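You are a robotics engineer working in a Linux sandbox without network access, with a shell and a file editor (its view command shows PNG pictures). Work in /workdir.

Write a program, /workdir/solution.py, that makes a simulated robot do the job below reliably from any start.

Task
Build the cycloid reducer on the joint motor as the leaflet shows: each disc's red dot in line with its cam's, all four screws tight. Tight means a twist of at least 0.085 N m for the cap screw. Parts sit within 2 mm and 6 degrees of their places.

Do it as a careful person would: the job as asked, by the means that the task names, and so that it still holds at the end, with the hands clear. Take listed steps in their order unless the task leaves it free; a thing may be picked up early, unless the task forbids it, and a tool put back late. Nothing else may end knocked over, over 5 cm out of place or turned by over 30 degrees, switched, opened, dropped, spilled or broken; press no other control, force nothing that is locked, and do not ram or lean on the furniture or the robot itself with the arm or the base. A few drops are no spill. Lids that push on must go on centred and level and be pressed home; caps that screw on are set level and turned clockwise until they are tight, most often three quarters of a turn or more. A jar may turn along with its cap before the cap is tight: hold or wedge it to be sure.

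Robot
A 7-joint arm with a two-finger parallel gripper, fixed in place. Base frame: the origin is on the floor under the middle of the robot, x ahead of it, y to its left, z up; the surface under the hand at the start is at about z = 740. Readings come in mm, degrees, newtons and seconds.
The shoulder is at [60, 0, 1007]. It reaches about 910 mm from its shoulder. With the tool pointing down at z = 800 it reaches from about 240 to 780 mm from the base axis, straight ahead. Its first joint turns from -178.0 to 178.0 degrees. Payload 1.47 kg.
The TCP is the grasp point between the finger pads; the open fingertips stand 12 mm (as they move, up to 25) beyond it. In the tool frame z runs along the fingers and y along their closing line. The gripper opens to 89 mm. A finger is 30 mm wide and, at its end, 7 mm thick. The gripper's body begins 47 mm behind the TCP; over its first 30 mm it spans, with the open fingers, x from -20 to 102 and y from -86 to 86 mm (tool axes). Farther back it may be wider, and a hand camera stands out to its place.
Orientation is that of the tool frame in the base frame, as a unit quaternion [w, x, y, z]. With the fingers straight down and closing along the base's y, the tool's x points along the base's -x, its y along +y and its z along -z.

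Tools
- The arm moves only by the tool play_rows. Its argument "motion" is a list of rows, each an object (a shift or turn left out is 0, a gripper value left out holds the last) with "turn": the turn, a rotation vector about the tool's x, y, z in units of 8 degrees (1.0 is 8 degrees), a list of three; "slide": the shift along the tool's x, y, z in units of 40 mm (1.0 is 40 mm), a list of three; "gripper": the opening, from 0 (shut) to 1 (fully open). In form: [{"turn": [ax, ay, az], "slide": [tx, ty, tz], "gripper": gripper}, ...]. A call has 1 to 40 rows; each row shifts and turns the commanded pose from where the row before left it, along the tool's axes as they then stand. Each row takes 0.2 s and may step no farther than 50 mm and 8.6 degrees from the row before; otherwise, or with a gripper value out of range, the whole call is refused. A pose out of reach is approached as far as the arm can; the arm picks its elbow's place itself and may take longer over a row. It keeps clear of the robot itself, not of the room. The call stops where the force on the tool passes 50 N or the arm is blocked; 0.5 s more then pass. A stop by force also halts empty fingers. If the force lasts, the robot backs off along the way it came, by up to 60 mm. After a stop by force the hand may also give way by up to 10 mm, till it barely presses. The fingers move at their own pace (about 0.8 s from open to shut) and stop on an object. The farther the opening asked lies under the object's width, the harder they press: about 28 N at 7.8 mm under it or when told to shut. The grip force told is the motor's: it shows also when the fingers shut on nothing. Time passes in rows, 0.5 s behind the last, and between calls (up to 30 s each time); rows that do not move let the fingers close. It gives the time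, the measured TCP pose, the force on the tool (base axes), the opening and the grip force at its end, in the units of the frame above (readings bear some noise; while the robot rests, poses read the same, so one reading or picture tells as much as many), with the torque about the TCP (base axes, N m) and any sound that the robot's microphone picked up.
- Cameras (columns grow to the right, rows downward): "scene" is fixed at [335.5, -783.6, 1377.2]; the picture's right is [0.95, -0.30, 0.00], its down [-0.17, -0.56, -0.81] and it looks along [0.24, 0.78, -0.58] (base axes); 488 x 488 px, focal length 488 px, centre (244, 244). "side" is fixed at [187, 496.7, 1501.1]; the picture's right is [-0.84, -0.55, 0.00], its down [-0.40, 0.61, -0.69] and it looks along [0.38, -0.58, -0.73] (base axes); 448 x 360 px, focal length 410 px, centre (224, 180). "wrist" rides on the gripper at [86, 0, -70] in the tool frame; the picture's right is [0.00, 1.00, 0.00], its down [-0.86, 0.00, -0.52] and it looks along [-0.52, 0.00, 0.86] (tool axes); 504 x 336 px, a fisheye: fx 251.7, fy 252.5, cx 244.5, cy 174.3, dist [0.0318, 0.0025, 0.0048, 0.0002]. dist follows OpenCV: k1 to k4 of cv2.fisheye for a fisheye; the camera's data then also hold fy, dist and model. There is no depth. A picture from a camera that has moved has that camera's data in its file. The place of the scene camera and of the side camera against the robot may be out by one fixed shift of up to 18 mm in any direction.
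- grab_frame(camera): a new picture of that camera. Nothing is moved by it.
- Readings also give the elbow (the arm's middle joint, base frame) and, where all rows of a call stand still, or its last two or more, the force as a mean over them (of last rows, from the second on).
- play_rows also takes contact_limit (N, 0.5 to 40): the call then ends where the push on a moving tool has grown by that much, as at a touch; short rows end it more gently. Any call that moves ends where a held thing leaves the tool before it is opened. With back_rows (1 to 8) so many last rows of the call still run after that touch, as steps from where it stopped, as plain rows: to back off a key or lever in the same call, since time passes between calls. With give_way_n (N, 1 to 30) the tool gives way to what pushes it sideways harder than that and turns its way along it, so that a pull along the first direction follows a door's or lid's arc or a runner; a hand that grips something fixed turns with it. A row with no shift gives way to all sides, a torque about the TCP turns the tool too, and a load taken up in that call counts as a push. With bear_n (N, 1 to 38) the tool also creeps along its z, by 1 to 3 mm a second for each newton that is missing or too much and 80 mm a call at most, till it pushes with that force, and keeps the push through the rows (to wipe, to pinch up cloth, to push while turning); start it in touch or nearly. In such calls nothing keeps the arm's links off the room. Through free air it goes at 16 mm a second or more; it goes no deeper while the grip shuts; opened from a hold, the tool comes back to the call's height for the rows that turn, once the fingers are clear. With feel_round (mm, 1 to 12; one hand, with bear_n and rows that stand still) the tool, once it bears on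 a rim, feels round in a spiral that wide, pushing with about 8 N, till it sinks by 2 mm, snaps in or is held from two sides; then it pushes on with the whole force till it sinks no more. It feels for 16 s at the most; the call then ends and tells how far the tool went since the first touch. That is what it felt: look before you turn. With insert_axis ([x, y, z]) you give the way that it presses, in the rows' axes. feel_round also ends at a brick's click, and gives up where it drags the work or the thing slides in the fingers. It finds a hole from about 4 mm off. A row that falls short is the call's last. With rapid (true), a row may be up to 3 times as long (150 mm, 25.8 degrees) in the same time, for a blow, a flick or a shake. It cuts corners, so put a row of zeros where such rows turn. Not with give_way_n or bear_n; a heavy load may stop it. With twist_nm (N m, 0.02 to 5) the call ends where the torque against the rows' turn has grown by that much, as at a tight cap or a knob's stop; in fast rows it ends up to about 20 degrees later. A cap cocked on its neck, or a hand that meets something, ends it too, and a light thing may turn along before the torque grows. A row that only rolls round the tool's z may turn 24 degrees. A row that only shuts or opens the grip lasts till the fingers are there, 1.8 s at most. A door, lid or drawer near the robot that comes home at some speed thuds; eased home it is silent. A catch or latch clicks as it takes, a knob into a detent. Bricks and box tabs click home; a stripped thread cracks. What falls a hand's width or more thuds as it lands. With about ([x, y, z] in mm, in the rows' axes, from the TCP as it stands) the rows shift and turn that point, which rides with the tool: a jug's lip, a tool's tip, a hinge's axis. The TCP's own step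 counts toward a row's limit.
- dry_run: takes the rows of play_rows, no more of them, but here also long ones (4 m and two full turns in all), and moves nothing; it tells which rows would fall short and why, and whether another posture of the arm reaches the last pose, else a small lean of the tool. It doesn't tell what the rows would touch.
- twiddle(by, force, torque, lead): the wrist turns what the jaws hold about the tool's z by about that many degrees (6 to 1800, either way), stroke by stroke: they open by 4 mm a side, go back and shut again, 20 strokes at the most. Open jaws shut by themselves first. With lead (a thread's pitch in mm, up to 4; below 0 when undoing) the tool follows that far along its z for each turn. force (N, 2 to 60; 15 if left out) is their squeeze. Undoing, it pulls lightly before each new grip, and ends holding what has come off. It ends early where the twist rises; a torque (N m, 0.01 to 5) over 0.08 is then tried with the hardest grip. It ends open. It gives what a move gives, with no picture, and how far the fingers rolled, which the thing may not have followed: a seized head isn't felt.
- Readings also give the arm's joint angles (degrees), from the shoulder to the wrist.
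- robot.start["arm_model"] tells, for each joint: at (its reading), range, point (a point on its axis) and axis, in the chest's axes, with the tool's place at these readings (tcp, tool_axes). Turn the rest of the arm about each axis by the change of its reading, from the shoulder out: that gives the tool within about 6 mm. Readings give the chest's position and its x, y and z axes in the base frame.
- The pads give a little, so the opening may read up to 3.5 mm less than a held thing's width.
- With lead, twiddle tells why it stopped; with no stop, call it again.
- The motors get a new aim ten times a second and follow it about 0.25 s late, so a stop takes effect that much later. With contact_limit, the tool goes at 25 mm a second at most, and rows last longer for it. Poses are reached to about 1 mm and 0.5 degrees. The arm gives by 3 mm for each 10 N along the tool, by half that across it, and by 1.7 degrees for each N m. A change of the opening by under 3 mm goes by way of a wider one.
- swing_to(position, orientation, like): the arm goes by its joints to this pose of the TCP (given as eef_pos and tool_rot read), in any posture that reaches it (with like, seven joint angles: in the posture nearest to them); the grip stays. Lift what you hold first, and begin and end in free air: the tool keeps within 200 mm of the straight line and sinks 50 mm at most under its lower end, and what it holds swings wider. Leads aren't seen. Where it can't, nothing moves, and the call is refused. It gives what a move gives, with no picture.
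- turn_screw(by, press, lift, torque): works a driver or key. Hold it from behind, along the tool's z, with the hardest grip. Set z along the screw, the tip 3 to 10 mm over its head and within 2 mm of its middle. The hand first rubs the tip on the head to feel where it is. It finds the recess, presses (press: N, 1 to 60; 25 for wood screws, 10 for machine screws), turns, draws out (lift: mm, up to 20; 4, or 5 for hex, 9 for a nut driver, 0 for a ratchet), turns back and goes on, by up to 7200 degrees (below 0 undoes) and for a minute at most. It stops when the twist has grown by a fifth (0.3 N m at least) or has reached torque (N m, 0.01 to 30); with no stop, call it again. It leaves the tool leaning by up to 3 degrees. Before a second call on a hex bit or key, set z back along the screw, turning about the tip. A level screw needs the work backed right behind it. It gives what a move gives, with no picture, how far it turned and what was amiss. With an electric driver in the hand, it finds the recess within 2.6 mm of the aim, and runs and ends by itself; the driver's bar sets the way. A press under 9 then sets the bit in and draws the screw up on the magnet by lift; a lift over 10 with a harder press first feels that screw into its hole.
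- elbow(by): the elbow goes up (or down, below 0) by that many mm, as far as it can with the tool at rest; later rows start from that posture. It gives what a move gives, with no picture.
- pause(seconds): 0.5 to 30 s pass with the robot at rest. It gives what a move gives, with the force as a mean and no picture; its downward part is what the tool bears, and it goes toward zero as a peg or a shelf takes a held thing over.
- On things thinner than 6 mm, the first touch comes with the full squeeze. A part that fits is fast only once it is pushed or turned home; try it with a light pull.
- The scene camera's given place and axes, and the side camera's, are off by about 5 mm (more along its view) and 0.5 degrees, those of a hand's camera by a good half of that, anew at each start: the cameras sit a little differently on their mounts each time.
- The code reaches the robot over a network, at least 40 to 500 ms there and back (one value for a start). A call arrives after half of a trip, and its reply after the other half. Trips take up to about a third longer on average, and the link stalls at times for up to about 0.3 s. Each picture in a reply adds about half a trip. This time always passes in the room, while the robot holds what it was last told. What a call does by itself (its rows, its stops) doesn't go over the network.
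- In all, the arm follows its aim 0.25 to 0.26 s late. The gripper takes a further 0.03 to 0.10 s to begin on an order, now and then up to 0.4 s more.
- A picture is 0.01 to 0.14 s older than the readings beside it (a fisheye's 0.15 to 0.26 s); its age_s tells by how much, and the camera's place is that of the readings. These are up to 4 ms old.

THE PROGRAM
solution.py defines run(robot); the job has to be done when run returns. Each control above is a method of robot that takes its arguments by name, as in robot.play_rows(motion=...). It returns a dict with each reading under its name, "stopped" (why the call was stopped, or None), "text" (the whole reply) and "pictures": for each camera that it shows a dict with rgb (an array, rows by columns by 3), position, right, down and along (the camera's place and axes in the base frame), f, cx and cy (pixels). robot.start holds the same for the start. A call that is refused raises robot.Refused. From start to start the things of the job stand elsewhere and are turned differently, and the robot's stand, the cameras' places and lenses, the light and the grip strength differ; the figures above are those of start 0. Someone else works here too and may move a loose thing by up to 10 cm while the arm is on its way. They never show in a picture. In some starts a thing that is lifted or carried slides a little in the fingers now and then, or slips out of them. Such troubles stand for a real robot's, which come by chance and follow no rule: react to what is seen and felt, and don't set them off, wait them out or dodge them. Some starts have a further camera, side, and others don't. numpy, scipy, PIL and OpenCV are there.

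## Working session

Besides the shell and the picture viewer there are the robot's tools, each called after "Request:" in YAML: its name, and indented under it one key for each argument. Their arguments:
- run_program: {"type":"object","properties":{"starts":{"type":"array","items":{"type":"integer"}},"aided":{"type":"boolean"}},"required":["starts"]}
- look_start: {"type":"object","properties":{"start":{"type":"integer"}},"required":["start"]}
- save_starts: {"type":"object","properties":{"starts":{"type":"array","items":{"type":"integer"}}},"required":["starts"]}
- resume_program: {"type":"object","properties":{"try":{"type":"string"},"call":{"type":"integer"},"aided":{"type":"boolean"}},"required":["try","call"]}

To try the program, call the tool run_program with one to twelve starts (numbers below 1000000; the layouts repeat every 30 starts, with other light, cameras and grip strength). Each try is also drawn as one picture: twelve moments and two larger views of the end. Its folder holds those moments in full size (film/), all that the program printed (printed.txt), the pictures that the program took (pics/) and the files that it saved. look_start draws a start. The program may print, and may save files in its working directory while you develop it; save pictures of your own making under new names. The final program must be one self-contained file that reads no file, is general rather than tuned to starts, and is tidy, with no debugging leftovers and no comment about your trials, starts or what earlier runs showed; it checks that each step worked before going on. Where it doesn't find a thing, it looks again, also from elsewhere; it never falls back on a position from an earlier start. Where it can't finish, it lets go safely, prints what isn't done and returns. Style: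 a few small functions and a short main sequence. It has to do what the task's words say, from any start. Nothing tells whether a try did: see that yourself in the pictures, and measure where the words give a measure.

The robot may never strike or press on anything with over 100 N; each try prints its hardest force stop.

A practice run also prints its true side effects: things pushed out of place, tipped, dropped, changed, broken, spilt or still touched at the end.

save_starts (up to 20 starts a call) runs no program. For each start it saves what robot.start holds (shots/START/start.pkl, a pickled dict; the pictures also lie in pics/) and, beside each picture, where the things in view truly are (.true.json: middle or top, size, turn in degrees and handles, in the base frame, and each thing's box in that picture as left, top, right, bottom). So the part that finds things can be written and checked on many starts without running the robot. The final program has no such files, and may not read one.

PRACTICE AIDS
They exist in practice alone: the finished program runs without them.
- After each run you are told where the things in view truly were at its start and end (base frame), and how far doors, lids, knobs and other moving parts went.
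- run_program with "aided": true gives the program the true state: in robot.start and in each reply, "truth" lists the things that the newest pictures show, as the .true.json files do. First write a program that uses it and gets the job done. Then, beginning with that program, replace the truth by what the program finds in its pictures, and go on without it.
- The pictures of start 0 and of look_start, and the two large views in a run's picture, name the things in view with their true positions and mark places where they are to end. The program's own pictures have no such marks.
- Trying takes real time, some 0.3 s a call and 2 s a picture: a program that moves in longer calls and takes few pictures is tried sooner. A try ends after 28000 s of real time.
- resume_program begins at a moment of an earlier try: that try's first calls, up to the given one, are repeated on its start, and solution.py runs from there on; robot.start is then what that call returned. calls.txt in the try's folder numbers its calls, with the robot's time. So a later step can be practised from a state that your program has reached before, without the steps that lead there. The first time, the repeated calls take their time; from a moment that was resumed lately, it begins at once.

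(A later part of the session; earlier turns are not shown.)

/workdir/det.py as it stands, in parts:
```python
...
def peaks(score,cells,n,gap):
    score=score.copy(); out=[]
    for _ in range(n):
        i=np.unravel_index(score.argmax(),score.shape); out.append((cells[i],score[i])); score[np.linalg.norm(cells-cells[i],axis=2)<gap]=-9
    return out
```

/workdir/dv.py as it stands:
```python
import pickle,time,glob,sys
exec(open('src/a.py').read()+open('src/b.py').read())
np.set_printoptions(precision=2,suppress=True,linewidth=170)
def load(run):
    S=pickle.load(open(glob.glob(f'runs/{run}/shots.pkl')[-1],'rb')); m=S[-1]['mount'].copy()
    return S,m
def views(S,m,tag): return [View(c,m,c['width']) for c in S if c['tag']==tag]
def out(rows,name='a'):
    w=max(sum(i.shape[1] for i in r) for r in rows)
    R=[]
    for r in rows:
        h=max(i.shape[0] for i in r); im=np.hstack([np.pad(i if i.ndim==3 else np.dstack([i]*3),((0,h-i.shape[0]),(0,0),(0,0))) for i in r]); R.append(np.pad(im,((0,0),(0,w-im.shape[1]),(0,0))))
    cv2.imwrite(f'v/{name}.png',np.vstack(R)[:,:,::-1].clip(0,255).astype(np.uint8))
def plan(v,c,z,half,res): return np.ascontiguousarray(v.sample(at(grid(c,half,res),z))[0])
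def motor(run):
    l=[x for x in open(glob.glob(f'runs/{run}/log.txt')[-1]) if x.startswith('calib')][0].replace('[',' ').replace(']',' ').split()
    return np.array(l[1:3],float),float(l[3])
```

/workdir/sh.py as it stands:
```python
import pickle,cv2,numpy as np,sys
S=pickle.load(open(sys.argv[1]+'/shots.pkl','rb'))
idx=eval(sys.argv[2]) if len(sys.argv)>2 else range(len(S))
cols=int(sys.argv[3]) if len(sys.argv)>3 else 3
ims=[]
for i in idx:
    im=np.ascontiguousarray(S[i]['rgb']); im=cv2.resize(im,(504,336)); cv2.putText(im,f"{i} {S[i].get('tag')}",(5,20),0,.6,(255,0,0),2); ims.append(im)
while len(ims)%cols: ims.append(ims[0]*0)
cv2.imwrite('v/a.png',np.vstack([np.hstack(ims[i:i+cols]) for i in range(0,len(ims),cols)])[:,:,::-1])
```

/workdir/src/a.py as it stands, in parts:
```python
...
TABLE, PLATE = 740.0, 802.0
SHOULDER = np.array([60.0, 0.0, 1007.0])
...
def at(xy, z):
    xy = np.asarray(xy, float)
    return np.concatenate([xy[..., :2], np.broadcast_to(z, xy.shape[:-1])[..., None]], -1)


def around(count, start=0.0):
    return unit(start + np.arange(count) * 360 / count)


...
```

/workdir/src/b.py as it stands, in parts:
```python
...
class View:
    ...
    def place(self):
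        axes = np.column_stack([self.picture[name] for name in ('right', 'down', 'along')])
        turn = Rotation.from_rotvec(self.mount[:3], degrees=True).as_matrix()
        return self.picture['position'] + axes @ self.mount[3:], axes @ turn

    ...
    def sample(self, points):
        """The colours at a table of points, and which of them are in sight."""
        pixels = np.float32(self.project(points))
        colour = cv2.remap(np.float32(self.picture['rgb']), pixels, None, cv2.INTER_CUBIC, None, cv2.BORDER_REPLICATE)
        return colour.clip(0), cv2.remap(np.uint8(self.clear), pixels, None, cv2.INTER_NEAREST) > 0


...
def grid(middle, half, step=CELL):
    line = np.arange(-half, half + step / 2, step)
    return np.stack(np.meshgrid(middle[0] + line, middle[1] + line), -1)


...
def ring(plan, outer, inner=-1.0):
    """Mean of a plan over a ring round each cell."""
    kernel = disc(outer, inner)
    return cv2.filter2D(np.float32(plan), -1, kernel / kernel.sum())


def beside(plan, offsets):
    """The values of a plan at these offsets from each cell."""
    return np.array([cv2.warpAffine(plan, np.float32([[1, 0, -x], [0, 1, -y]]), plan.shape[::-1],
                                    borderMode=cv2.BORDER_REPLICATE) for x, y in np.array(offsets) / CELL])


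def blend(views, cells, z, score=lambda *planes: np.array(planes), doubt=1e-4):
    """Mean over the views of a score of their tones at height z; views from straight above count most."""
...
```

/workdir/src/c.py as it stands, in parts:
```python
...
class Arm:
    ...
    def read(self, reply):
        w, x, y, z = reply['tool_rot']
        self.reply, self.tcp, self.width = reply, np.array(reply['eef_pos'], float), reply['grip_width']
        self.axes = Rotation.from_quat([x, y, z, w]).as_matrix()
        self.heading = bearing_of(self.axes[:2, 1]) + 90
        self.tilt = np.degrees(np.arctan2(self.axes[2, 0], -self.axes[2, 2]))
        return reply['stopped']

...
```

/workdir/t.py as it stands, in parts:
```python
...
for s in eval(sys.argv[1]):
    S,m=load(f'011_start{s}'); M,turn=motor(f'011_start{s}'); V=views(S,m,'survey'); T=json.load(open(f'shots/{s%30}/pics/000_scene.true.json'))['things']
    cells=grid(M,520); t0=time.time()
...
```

View /workdir/start0/pics/000_scene.png

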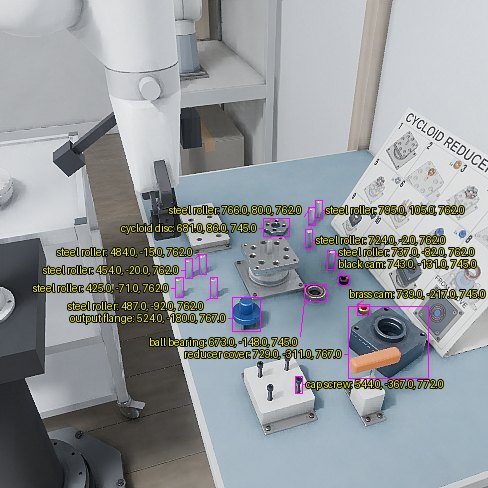

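```bash
cd /workdir && python3 sh.py runs/011_start46 "range(0,18)" 4 && cat runs/011_start46/log.txt | head -50; ls runs/011_start46; cat exp.py | head -80
```

```text
way 5.5
[-3.9, -15.0, -0.7, 122.1, -0.3, 73.1, 0.5]
[35.8, 15.3, 17.7, 116.1, -10.5, 19.5, 7.4] 38.9
plate [509.61 129.84] 270 0.24
[443.7 109.9 950.4] [16.2, -22.9, -0.2, 147.1, -0.1, 40.6, -0.5] None
[449.8 112.3 879.8] [15.9, -13.1, 0.2, 151.6, -0.3, 26.9, 0.2] None
[504.9  67.5 885.3] [19.7, 2.0, -13.3, 129.3, 8.0, 48.3, -84.6] None
[559.7 109.  889. ] [22.6, 12.9, -10.8, 114.6, 2.6, 52.7, -145.6] None
[480.5 121.4 884.1] [30.3, 0.1, -14.2, 131.5, 0.0, 48.2, 0.1] None
[474.8 177.4 883.7] [33.8, 2.1, -8.8, 129.6, -6.1, 47.5, 82.6] None
[540.7 175.6 889.8] [37.2, 13.4, -18.1, 114.3, 5.0, 53.1, 140.3] None
[508.61 129.84] 270 0.24
calib [507.04 130.07] 270.28 0.18 800.35 [-0.18  0.42 -0.33 -2.86  0.96 -0.95]
cap screw 418.74 [ 390.4 -144.9  889.4] [16.4, -35.3, -45.9, 160.7, -45.9, 32.3, 32.3] None
reducer cover 518.31 [517.3 -66.3 888.4] [49.5, -10.0, -59.2, 143.9, -21.1, 22.6, 15.3] None
output flange 320.91 [321.4 -26.5 888.1] [17.3, -65.4, -32.2, 178.0, -41.9, 49.0, 27.9] None
black cam 597.09 [599.8 -31.3 893.8] [52.2, 13.6, -55.9, 127.3, 24.2, 26.8, -17.6] None
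steel roller 640.8 [642.7  41.2 890.5] [48.6, 21.7, -46.4, 117.2, 29.3, 30.1, -20.1] None
cycloid disc 570.78 [571.2  39.  890.6] [61.0, 5.8, -56.4, 134.0, 12.1, 23.3, -9.4] None
steel roller 364.68 [369.7  34.2 887.3] [34.6, -46.3, -35.9, 169.9, -43.5, 36.7, 30.9] None
steel roller 610.36 [599.5 116.8 889.9] [61.1, 15.2, -49.3, 125.0, 24.4, 26.7, -17.7] None
ball bearing 338.79 [329.3  79.5 889.1] [40.0, -57.4, -32.2, 175.2, -41.0, 42.9, 26.7] None
steel roller 683.79 [617.  281.6 888.2] [62.2, 27.6, -38.7, 107.4, 29.0, 33.2, -18.8] None
brass cam 406.71 [372.8 165.1 890.2] [58.2, -33.5, -35.9, 162.9, -36.9, 29.5, 25.3] None
steel roller 500.24 [451.  210.6 890.3] [72.0, -12.4, -45.6, 147.6, -21.5, 22.3, 15.6] None
steel roller 405.77 [322.3 227.3 886.7] [67.0, -33.4, -31.7, 164.7, -34.0, 28.2, 24.3] None
steel roller 644.5 [462.5 427.1 890.6] [82.5, 19.4, -37.1, 117.0, 22.9, 28.9, -16.3] None
cycloid disc 516.73 [316.  379.7 889.9] [92.4, -8.0, -37.5, 145.4, -11.7, 21.2, 9.0] None
steel roller 563.37 [302.  446.5 891.2] [97.0, 2.7, -35.3, 135.4, 2.6, 22.5, -1.6] None
held roller 113.1 12.1 [-0.7 -0.3 35. ] 98 0 None
held roller 114.9 12.1 [-0.6 -0.7 34.9] 98 1 None
held roller 117.4 12.1 [-0.6  0.4 35.1] 99 0 None
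held roller 120.5 12.1 [-0.2  0.5 35.4] 98 0 None
held roller 122.9 12.1 [-0.3 -0.  35. ] 99 0 None
held roller 126.0 11.7 [-0.5 -0.2 35.9] 100 0 None
calls.txt
film
film.png
log.txt
pics
printed.txt
shots.pkl
solution.py
def run(robot):
    arm=Arm(robot); arm.unwind()
    P=np.array([600,-60,900.]); arm.move(P+[0,0,40],0); arm.move(P,0); log(arm.reply['joint angles'])
    R=hand_axes(0); cmd=np.zeros(3); p0=arm.tcp
    def step(d,**k):
        nonlocal cmd
        cmd=cmd+d; arm.play([{'slide':(np.array(d)@R/40).tolist()}],**k); return arm.tcp-p0-cmd
    for ax in (1,0):
        L=[]
        for sgn in [1]*8+[-1]*16+[1]*8:
            d=np.zeros(3); d[ax]=.4*sgn; L.append(step(d))
        log('axis',ax); log(np.round(np.array(L).T,1).tolist())
    L=[step([0,0,-2.]) for i in range(15)]; log('down'); log(np.round(np.array(L).T,1).tolist(),arm.reply['joint angles'])
    L=[]
    for i in range(4): arm.read(robot.pause(seconds=1)); L.append(arm.tcp-p0-cmd)
    log('rest',np.round(np.array(L).T,1).tolist())
    rng=np.random.default_rng(1)
    for mode in ('plain','dither','descend','dither descend'):
        E=[]
        for k in range(6):
            q=np.array([600,-60,880.])+rng.uniform(-40,40,3)*[1,1,0]; h=rng.uniform(-90,90)
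            arm.move(q+[rng.uniform(-90,90),rng.uniform(-90,90),50],h); arm.move(q+[0,0,50],h); arm.move(q+[0,0,10],h); e=[]
            for i in range(5):
                g=q+[0,0,8-2*i] if 'descend' in mode else q
                if 'dither' in mode:
                    d=(g-arm.tcp)@arm.axes/40; rows=[{'slide':d.tolist()}]
                    for a in (1.,.5): rows+=[{'slide':[a/40,a/40,0]},{'slide':[-2*a/40,-2*a/40,0]},{'slide':[a/40,a/40,0]}]
                    arm.play(rows)
                else: arm.move(g,h)
                e.append(np.linalg.norm((arm.tcp-q)[:2]))
            a=arm.tcp; arm.play([{'slide':[0,0,2/40]}]*8,contact_limit=6); e.append(np.linalg.norm((arm.tcp-q)[:2]))
            E.append(e+[np.degrees(np.arccos(-arm.axes[2,2]))])
        log(mode); log(np.array(E))
```

View /workdir/v/a.png

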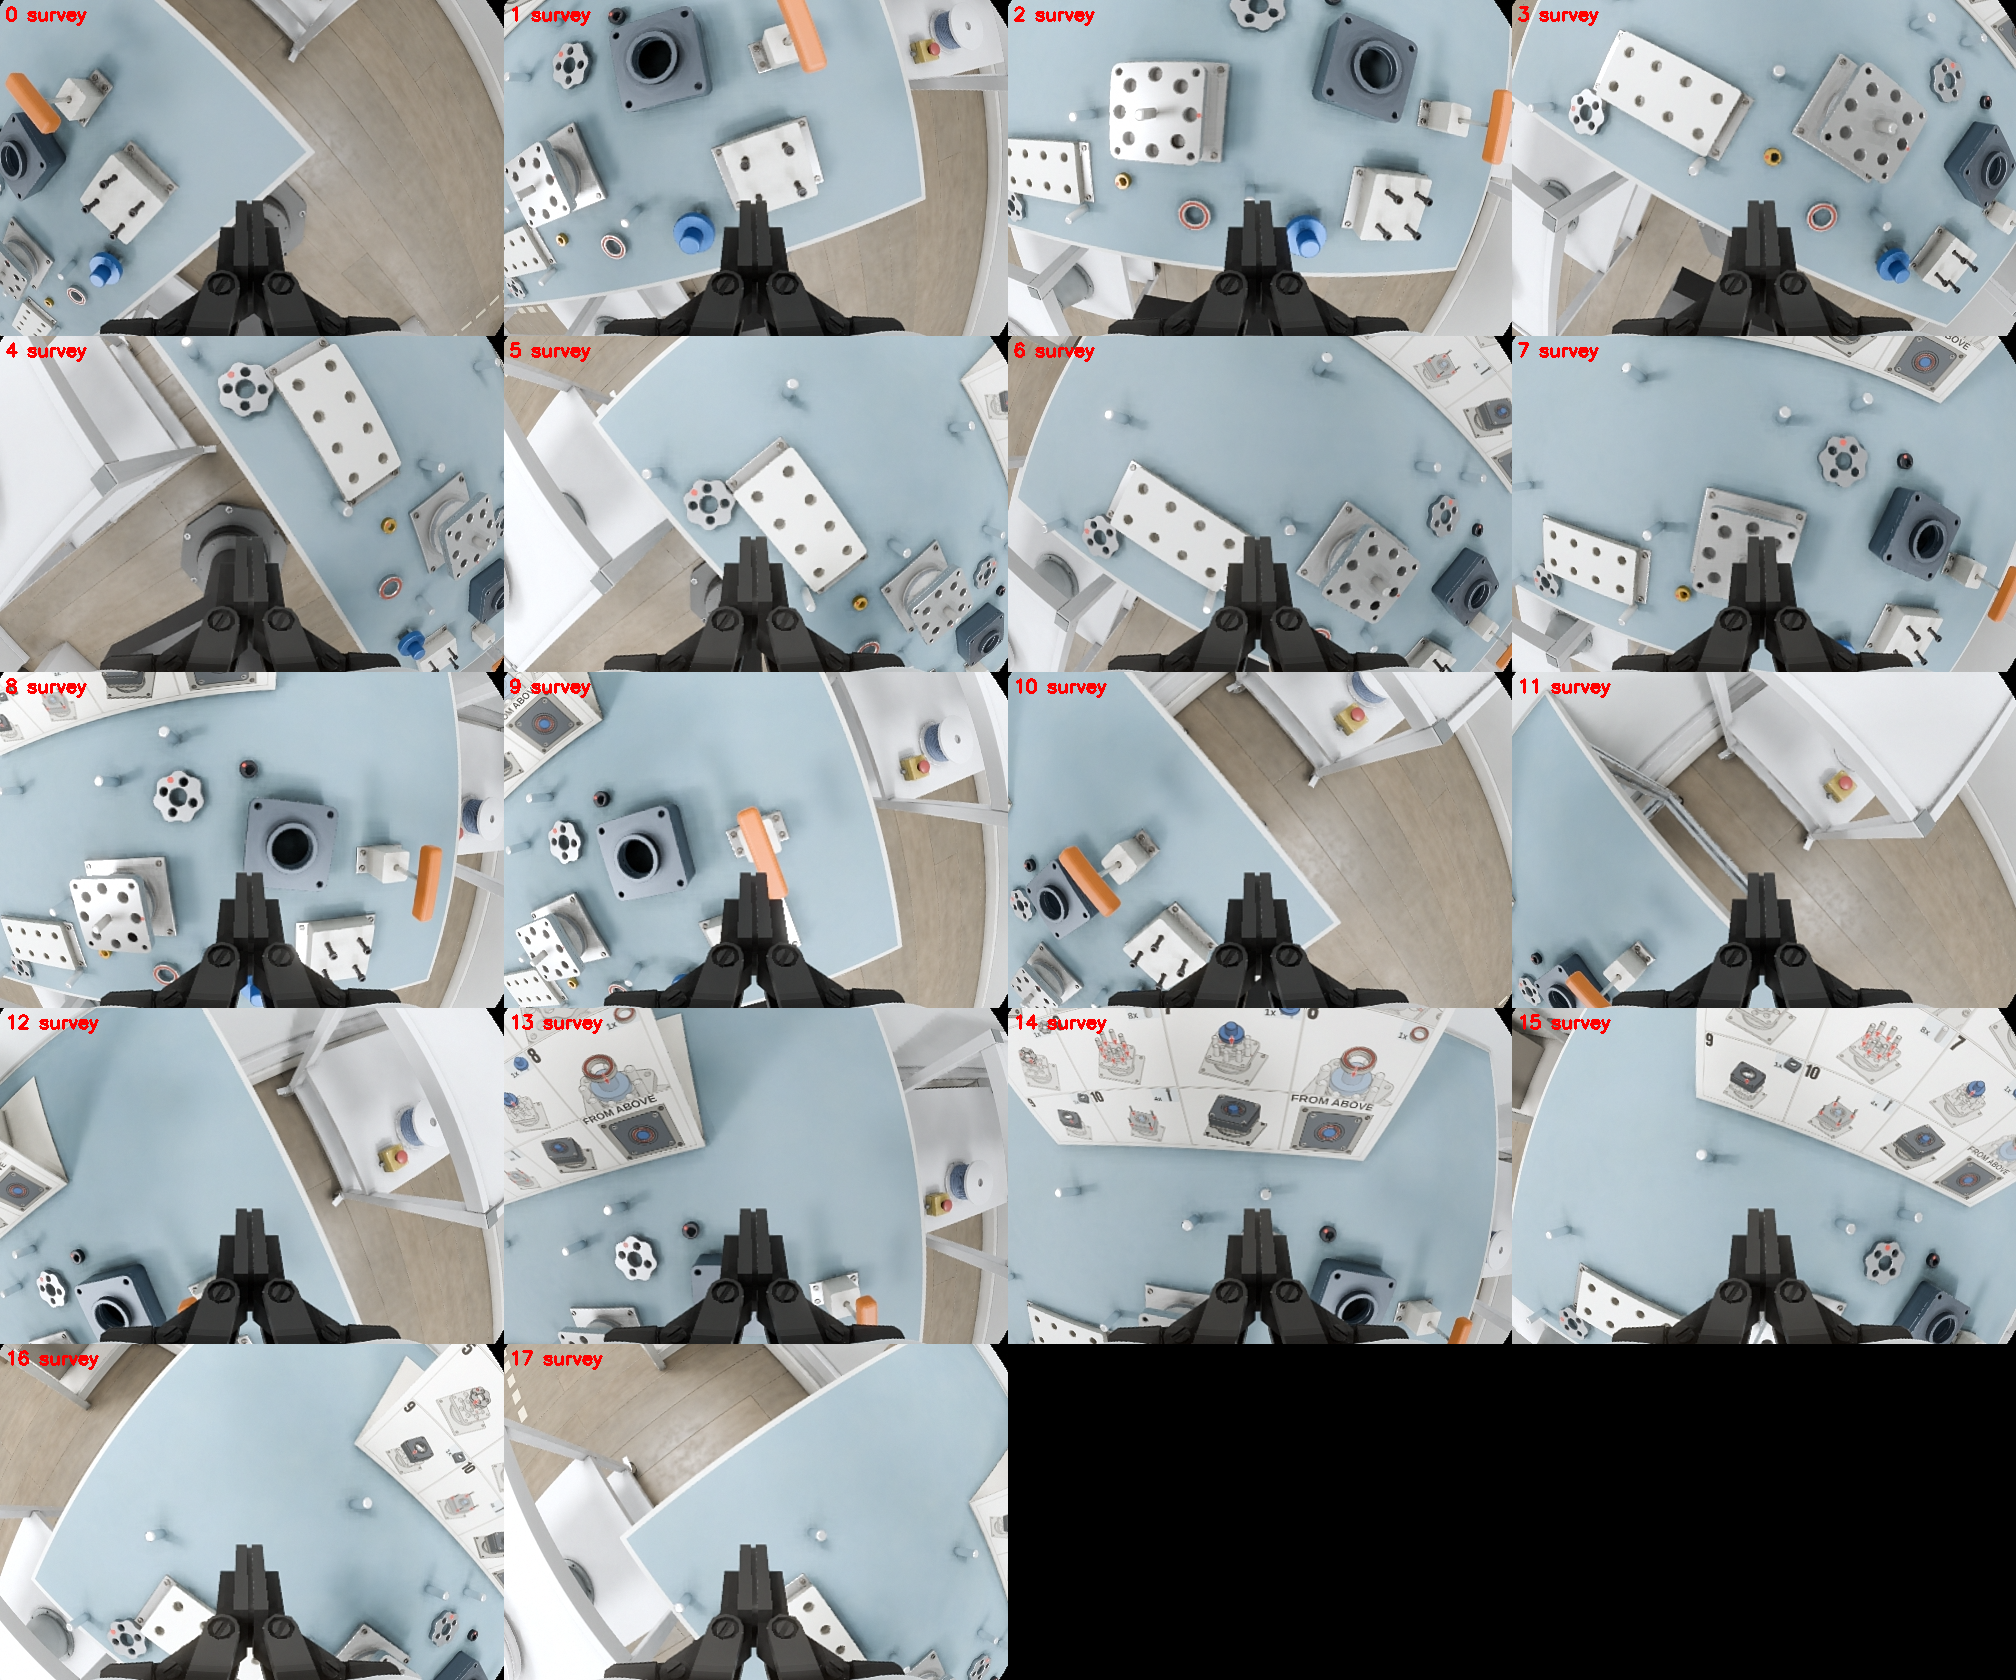

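```bash
cd /workdir && cat > t2.py <<'EOF'
from dv import *
exec(open('det.py').read())
import json
rows=[]
for s in eval(sys.argv[1]):
    S,m=load(f'011_start{s}'); M,turn=motor(f'011_start{s}'); V=views(S,m,'survey'); T=json.load(open(f'shots/{s%30}/pics/000_scene.true.json'))['things']
    cells=grid(M,520)
    ref=np.median(blend(V,grid(M,150,5),TABLE).reshape(3,-1),1)
    free=blend(V,cells,TABLE+5,lambda l,w,r:(w<ref[1]+.09)&(w>ref[1]-.5)&(l>ref[0]-1),.1)
    room=np.linalg.norm(cells-M,axis=2)-55
    rad={'reducer cover':50,'output flange':25,'ball bearing':20,'brass cam':10,'black cam':10,'cycloid disc':30}
    for t in T:
        if t['name'] in rad: room=np.minimum(room,np.linalg.norm(cells-t['centre'][:2],axis=2)-rad[t['name']])
    sc=blend(V,cells,TABLE+44,spots,.1)*(room>3)*(np.linalg.norm(cells-SHOULDER[:2],axis=2)<860)*(ring(free,21,9)>.25)
    tr=[np.array(t['centre'][:2]) for t in T if t['name']=='steel roller' and t['tilt']<45]
    P=peaks(sc,cells,len(tr)+3,12)
    d=[min([np.linalg.norm(p[0]-t) for t in tr]) for p in P]
    tv=[(sc[np.linalg.norm(cells-t,axis=2)<4].max(),t) for t in tr]; tv.sort(key=lambda x:x[0])
    row=[]
    for name,v,p in [('T',)+x for x in tv[:2]]+[('F',p[1],p[0]) for p,e in zip(P,d) if e>8][:3]:
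        vs=sorted([v_ for v_ in V if v_.sample(at(p[None,None],784))[1].all()],key=lambda v_:np.linalg.norm(v_.place()[0][:2]-p))[:2]
        for v_ in vs:
            im=plan(v_,p,784,35,.5).astype(np.uint8); cv2.putText(im,f'{s}{name}{v:.2f}',(2,12),0,.45,(255,0,0),1); row.append(im)
    rows.append(row)
out(rows)
EOF
OMP_NUM_THREADS=2 python3 t2.py "range(42,54)"
```

```text
(no output)
```

View /workdir/v/a.png

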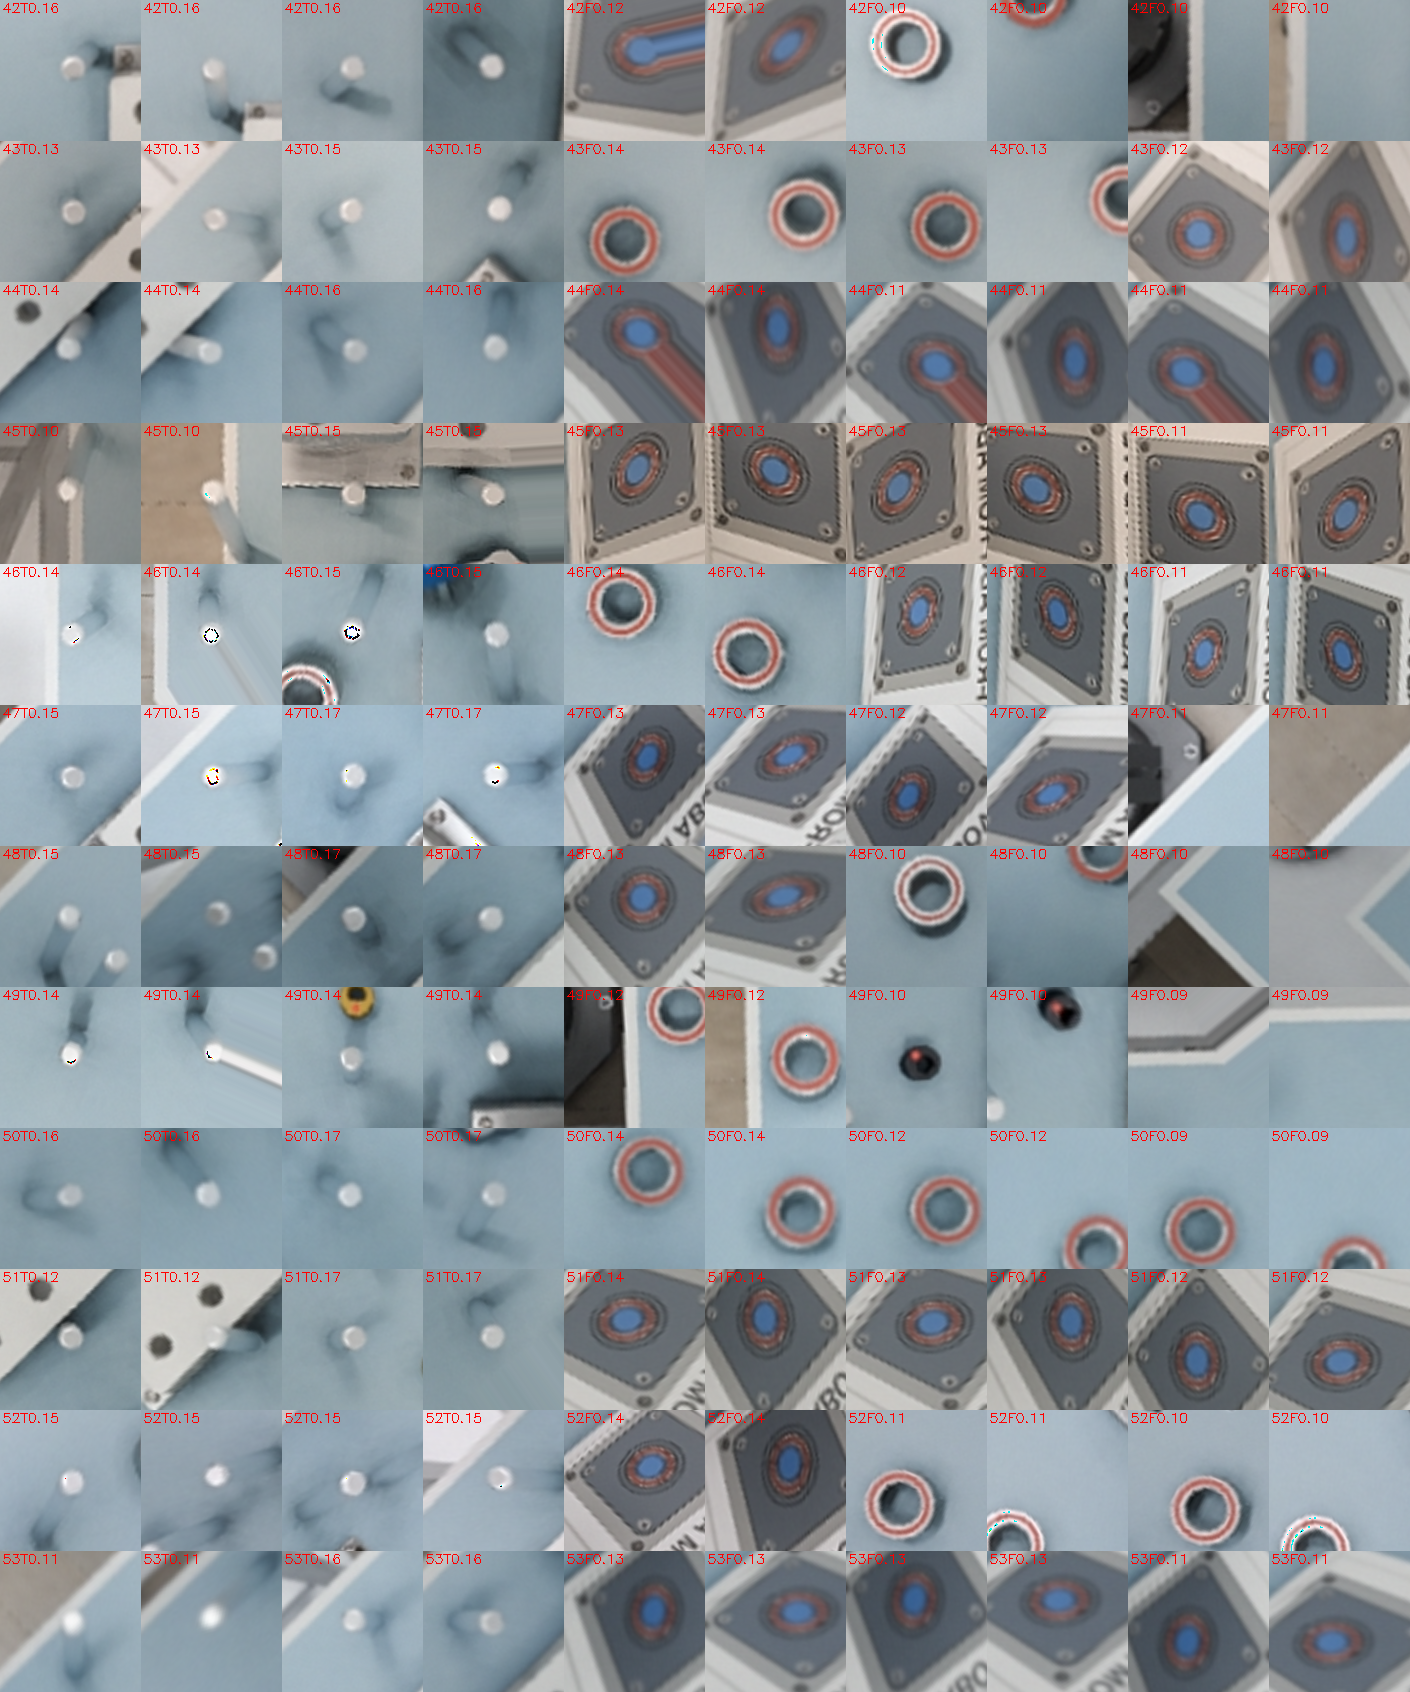

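```bash
cd /workdir && cat > t3.py <<'EOF'
from dv import *
exec(open('det.py').read())
import json
def mk(ref):
    def v1(light,warm,red):
        pale=ring(warm+light/2,2)
        ok=(ring(abs(red-ref[2]-.05),4.5)<.12)&(ring(light,4)>ref[0]-.35)
        return ((ring(pale,4.5)-np.sort(beside(pale,9.5*around(12)),0)[-4])*ok).clip(-.05,.18)
    def v2(light,warm,red):
        pale=ring(light+warm-2*abs(red-ref[2]-.05),1.5)
        e=np.sort(beside(pale,3.5*around(12))-beside(pale,8.5*around(12)),0)
        return e[2:6].mean(0).clip(-.05,.2)
    def v3(light,warm,red):
        pale=ring(light+warm,1.5)
        e=np.sort(beside(pale,3.5*around(12))-beside(pale,8.5*around(12)),0)
        return (e[2:6].mean(0)*(ring(abs(red-ref[2]-.05),6)<.1)).clip(-.05,.15)
    def v4(light,warm,red):
        pale=ring(light+warm,1.5)
        e=np.sort(beside(pale,3.5*around(12))-beside(pale,8.5*around(12)),0)
        return (e[2:6].mean(0)*(ring(red,4)<ref[2]+.17)*(ring(light,4)>ref[0]-.3)).clip(0,.1)
    return v1,v2,v3,v4
for s in eval(sys.argv[1]):
    S,m=load(f'011_start{s}'); M,turn=motor(f'011_start{s}'); V=views(S,m,'survey'); T=json.load(open(f'shots/{s%30}/pics/000_scene.true.json'))['things']
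    cells=grid(M,480)
    ref=np.median(blend(V,grid(M,150,5),TABLE).reshape(3,-1),1)
    free=blend(V,cells,TABLE+5,lambda l,w,r:(w<ref[1]+.09)&(w>ref[1]-.5)&(l>ref[0]-1),.1)
    room=np.linalg.norm(cells-M,axis=2)-55
    rad={'reducer cover':50,'output flange':25,'ball bearing':20,'brass cam':10,'black cam':10,'cycloid disc':30}
    for t in T:
        if t['name'] in rad: room=np.minimum(room,np.linalg.norm(cells-t['centre'][:2],axis=2)-rad[t['name']])
    tr=[np.array(t['centre'][:2]) for t in T if t['name']=='steel roller' and t['tilt']<45]
    tt=np.array([blend(V,grid(t,3),784).mean((1,2)) for t in tr])-ref
    print(s,tt.min(0),tt.max(0),end=' ')
    for f in mk(ref):
        sc=blend(V,cells,TABLE+44,f,.1)*(room>3)*(np.linalg.norm(cells-SHOULDER[:2],axis=2)<860)*(ring(free,21,9)>.25)
        P=peaks(sc,cells,len(tr)+3,12)
        d=[min([np.linalg.norm(p[0]-t) for t in tr]) for p in P]
        tv=min(sc[np.linalg.norm(cells-t,axis=2)<4].max() for t in tr)
        print('| %.3f %.3f'%(tv,[p[1] for p,e in zip(P,d) if e>8][0]),end=' ')
    print(flush=True)
EOF
(OMP_NUM_THREADS=1 python3 t3.py "range(42,48)" >o1.txt & OMP_NUM_THREADS=1 python3 t3.py "range(48,54)" > o2.txt; wait); cat o1.txt o2.txt
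```

```text
42 [0.08 0.13 0.05] [0.21 0.14 0.05] | 0.159 0.101 | 0.184 0.123 | 0.139 0.095 | 0.093 0.078 
43 [0.17 0.11 0.05] [0.23 0.13 0.05] | 0.135 0.103 | 0.158 0.133 | 0.120 0.115 | 0.084 0.085 
44 [0.2  0.16 0.05] [0.31 0.18 0.06] | 0.143 0.084 | 0.176 0.137 | 0.132 0.113 | 0.089 0.084 
45 [0.17 0.12 0.04] [0.3  0.13 0.06] | 0.099 0.092 | 0.160 0.127 | 0.121 0.098 | 0.082 0.079 
46 [0.17 0.13 0.05] [0.31 0.14 0.06] | 0.142 0.106 | 0.168 0.143 | 0.126 0.111 | 0.084 0.082 
47 [0.25 0.18 0.05] [0.34 0.18 0.06] | 0.156 0.098 | 0.179 0.136 | 0.138 0.106 | 0.094 0.074 
48 [0.19 0.16 0.06] [0.3  0.17 0.07] | 0.148 0.103 | 0.165 0.154 | 0.124 0.121 | 0.083 0.084 
49 [0.05 0.1  0.04] [0.27 0.13 0.05] | 0.136 0.099 | 0.133 0.124 | 0.098 0.093 | 0.074 0.075 
50 [0.19 0.14 0.05] [0.31 0.16 0.06] | 0.162 0.082 | 0.181 0.128 | 0.136 0.101 | 0.090 0.076 
51 [0.18 0.14 0.05] [0.23 0.15 0.06] | 0.114 0.091 | 0.150 0.160 | 0.116 0.124 | 0.086 0.086 
52 [0.18 0.13 0.05] [0.26 0.14 0.06] | 0.146 0.095 | 0.162 0.144 | 0.122 0.110 | 0.082 0.080 
53 [0.21 0.16 0.05] [0.36 0.19 0.05] | 0.105 0.101 | 0.167 0.150 | 0.125 0.114 | 0.084 0.081 
```

```bash
cd /workdir && sed -n '/def run/,$p' runs/011_start46/solution.py | head -90; echo ------; sed -n '/^def run/,$p' runs/007_start0/solution.py | head -120; grep -n "def " runs/007_start0/solution.py
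```

```text
def run(robot):
    try: go(robot)
    finally: save()
def go(robot):
    arm=Arm(robot); T=robot.start['truth']; T=T['things'] if isinstance(T,dict) else T
    way=table_direction(View(robot.start['pictures']['scene'],np.zeros(6))); log('way',way)
    arm.unwind(); log(arm.reply['joint angles'])
    TAG[0]='survey'; V=survey(arm,way); log(arm.reply['joint angles'],arm.reply['t'])
    M,turn,sc=find_plate(V,grid(SHOULDER[:2]+520*unit(way),500,2.)); log('plate',M,turn,sc)
    az=azimuth(M); TAG[0]="calib"; C=[]; arm.grip(89)
    for rel,off,z,t in ((0,0,1030,15),(0,0,960,15),(70,20,950,5),(140,30,950,0),(0,55,945,0),(-70,20,950,5),(-140,30,950,0)):
        C.append(arm.look_from(at(M+off*unit(az+rel),z+10),az+rel,t)); log(arm.tcp,arm.reply['joint angles'],arm.reply['stopped'])
    M,turn,_=find_plate(C[:2],grid(M,70,1.)); log(M,turn,_)
    log('calib',*calibrate(C,M,turn),arm.mount)
    P=sorted(T,key=lambda t:azimuth(np.array(t['centre'])))
    for t in P:
        c=np.array(t['centre']); TAG[0]=t["name"]; arm.width>5 and arm.grip(0); r=np.linalg.norm(c[:2]-SHOULDER[:2])
        arm.look_from(at(c,985),azimuth(c),20); SHOTS[-1]['thing']=t; log(t['name'],r,arm.tcp,arm.reply['joint angles'],arm.reply['stopped'])
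    def room(t): return min(np.linalg.norm(np.array(t['centre'][:2])-q) for q in [M]+[np.array(u['centre'][:2]) for u in T if u is not t])
    for name,w,tip in (('roller',12,771),('disc',59,742),('cam',20,742),('flange',24,780)):
        cand=[t for t in T if name in t['name'] and not t['tilt'] and np.linalg.norm(np.array(t['centre'][:2])-SHOULDER[:2])<690 and room(t)>(95 if name!='roller' else 75) and (name!='roller' or t['centre'][2]<764)]
        if not cand: continue
        t=max(cand,key=room); c=np.array(t['centre'][:2]); h=azimuth(c); TAG[0]='held '+name
        if name=='disc': h=h+wrap(t['yaw']-90-h,360/14)
        z=tip+finger_reach(w)
        arm.move(at(c,900),h,opening=w+12); arm.move(at(c,z+45),h); 
        if arm.move(at(c,z),h,step=5,contact_limit=5): log('blocked',name); arm.move(at(c,920),h); continue
        arm.grip(0); p=arm.tcp
        for q,hh in ((at(c,z),h),(at(c,920),h),(at(M,930),az+60),(at(SHOULDER[:2]+450*unit(way+30),930),way),(at(M,930),az-60),(at(c,920),h)):
            st=arm.move(q,hh,rest=1); arm.look(); U=SHOTS[-1]['truth']; U=U['things'] if isinstance(U,dict) else U
            U=[u for u in U if u['name']==t['name']]; u=min(U,key=lambda u:np.linalg.norm(u['centre']-arm.tcp)) if U else None
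            log('held',name,arm.reply['t'],arm.width,u and np.round((u['centre']-arm.tcp)@arm.axes,1),u and round(wrap(u['yaw']-arm.heading)),u and u['tilt'],arm.reply['stopped'])
        arm.move(at(c,z+10),h); arm.move(at(c,z-1),h,step=2,contact_limit=4); arm.grip(w+12); arm.move(at(c,920),h)
------
def run(robot):
    a=B(robot); a.mount=np.array([.02,.29,.04,-.5,1.7,-.9]); M=np.array([606.75,-70.02])
    a.swing(polar(-30,450,1000),-30,0); robot.elbow(by=100)
    v=a.nadir([739,-217],900,-20)
    c,r,e=circle(v,[739,-217],749.3,9.7,1.5); d=red(v,c,750,10); yaw=ang(d-c); log('brass',c,r,e,np.linalg.norm(d-c),yaw)
    a.up(900)
    p,h=a.pick(c,10,20,742)
    v=a.view('held')
    hole=(c-2*unit(yaw)-p[:2])@rot2(h); hole[1]=(-2*unit(yaw-h))[1]; dz=p[2]-740; log('hole',hole,dz)
    h1=h+(-90-yaw)
    a.go([*M,900],h1)
    for dyaw,off in ((0,(0,0)),(3,(0,0)),(-3,(0,0)),(6,(0,0)),(-6,(0,0)),(10,(0,0)),(0,(1,0)),(0,(0,1.5)),(0,(-2.5,0))):
        hh=h1+dyaw; xy=M-rot2(hh)@hole+off
        a.fine(np.r_[xy,833+dz],hh)
        if dyaw==0 and off==(0,0): a.view('over')
        r=a.descend(14,6); show(f'try {dyaw} {off} bottom {r["eef_pos"][2]-dz:.1f}',r)
        if r['stopped']:
            r=a.play([{}]*3,bear_n=10,feel_round=3); show(f'  feel bottom {r["eef_pos"][2]-dz:.1f}',r)
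        a.up(835+dz,step=5); show('  up',a.last)
    a.view('after')
    a.fine(np.r_[M-rot2(h1)@hole,833+dz],h1)
    r=a.play([{}]*3,bear_n=10,feel_round=3); show(f'  feel bottom {r["eef_pos"][2]-dz:.1f}',r)
    show('open',a.grip(30)); a.up(900)
    a.nadir(M,950,0)
    a.up(900)
    v=a.nadir([681,86],910,0)
    c,r,e=circle(v,[681,86],749.5,10.3,1.5); d=red(v,c,750,30); yaw=ang(d-c); log('disc',c,r,e,np.linalg.norm(d-c),yaw)
    a.up(900)
    p,h=a.pick(c,yaw-90+2*360/14,59.5,742)
    v=a.view('held')
    dz=p[2]-740; P,R=pose(a.last); c2,r,e=circle(v,P[:2],P[2]-dz+9.5,10.3,2.5); d=red(v,c2,P[2]-dz+10,30); log('held disc',(c2-P[:2])@rot2(h),(c-p[:2])@rot2(h),r,ang(d-c2),yaw)
    hole=(c2-P[:2])@rot2(h); h1=h+(-90-yaw)
    h1=wrap(h1); log('h1',h1)
    a.go([*M,900],h1)
    for off in ((0,0),(1,0),(0,1.5),(-2.5,0),(0,0)):
        xy=M+[0,-2]-rot2(h1)@hole+off
        a.fine(np.r_[xy,813+dz],h1)
        r=a.descend(14,6); show(f'try {off} bottom {r["eef_pos"][2]-dz:.1f}',r)
        if r['stopped']:
            r=a.play([{}]*3,bear_n=10,feel_round=3); show(f'  feel bottom {r["eef_pos"][2]-dz:.1f}',r)
        a.up(815+dz,step=5); show('  up',a.last)
    a.fine(np.r_[xy,813+dz],h1)
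    r=a.play([{}]*3,bear_n=10,feel_round=3); show(f'  feel bottom {r["eef_pos"][2]-dz:.1f}',r)
    show('open',a.grip(72)); a.up(900)
    a.nadir(M,950,0)
    a.save()
4:def pose(r):
6:def down(h,t=0):
8:def polar(az,r,z): return np.array([60+r*np.cos(np.radians(az)),r*np.sin(np.radians(az)),z])
9:def azim(p): return np.degrees(np.arctan2(p[1],p[0]-60))
10:def wrap(a): return (a+180)%360-180
11:def angles(p,R):
15:    def __init__(s,robot): s.r=robot; s.last=robot.start; s.shots=[]
16:    def play(s,rows,**k):
20:    def move(s,p,h,t=0,grip=None,step=45,say=True,still=0,**k):
32:    def swing(s,p,h,t=0):
36:    def shot(s,cam='wrist',tag=None):
38:    def save(s): pickle.dump(s.shots,open('shots.pkl','wb'))
43:def unit(a): a=np.radians(a); return np.stack([np.cos(a),np.sin(a)],-1)
44:def rot2(a): c,s=unit(a); return np.array([[c,-s],[s,c]])
46:    def __init__(s,c,mount=np.zeros(6)):
48:    def set(s,mount):
51:    def project(s,P):
56:    def sample(s,P):
59:    def plan(s,c,z,half,res):
63:def edges(v,P,N,reach,step=.1):
70:def circle(v,c,z,r,reach=1.5,n=36):
78:def log(*a): print(*a,file=LOG,flush=True)
80:def ext(w): return 25-56.7+np.sqrt(56.7**2-((w-17)/2)**2)
81:def show(tag,r): log(tag,'t',r['t'],r['eef_pos'],'F',r['force'],'M',r['moment'],'w',r['grip_width'],r['gripper_force'],r['stopped'] and r['stopped'][:150], [l for l in r['text'].split('\n') if l.split(':')[0] not in ('t','eef_pos','tool_rot','force','moment','grip_width','gripper_force','joint angles','elbow','chest position','chest axes',"joints allow a turn about the tool's z of") and not l.startswith('stopped')])
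82:def red(v,c,z,half):
86:def ang(d): return np.degrees(np.arctan2(d[1],d[0]))
89:    def go(s,p,h,t=0,**k): return s.move(p,h,t,say=False,**k)
90:    def fine(s,p,h,t=0,tol=.45,n=4):
95:    def up(s,z=900,**k):
97:    def view(s,tag=None): return View(s.shot(tag=tag),s.mount)
98:    def nadir(s,c,zc,h,t=15):
100:    def grip(s,w): return s.play([dict(gripper=w/89)])
101:    def descend(s,d,lim=5,step=2):
103:    def pick(s,c,h,w,ztip,opening=14):
106:def run(robot):
```

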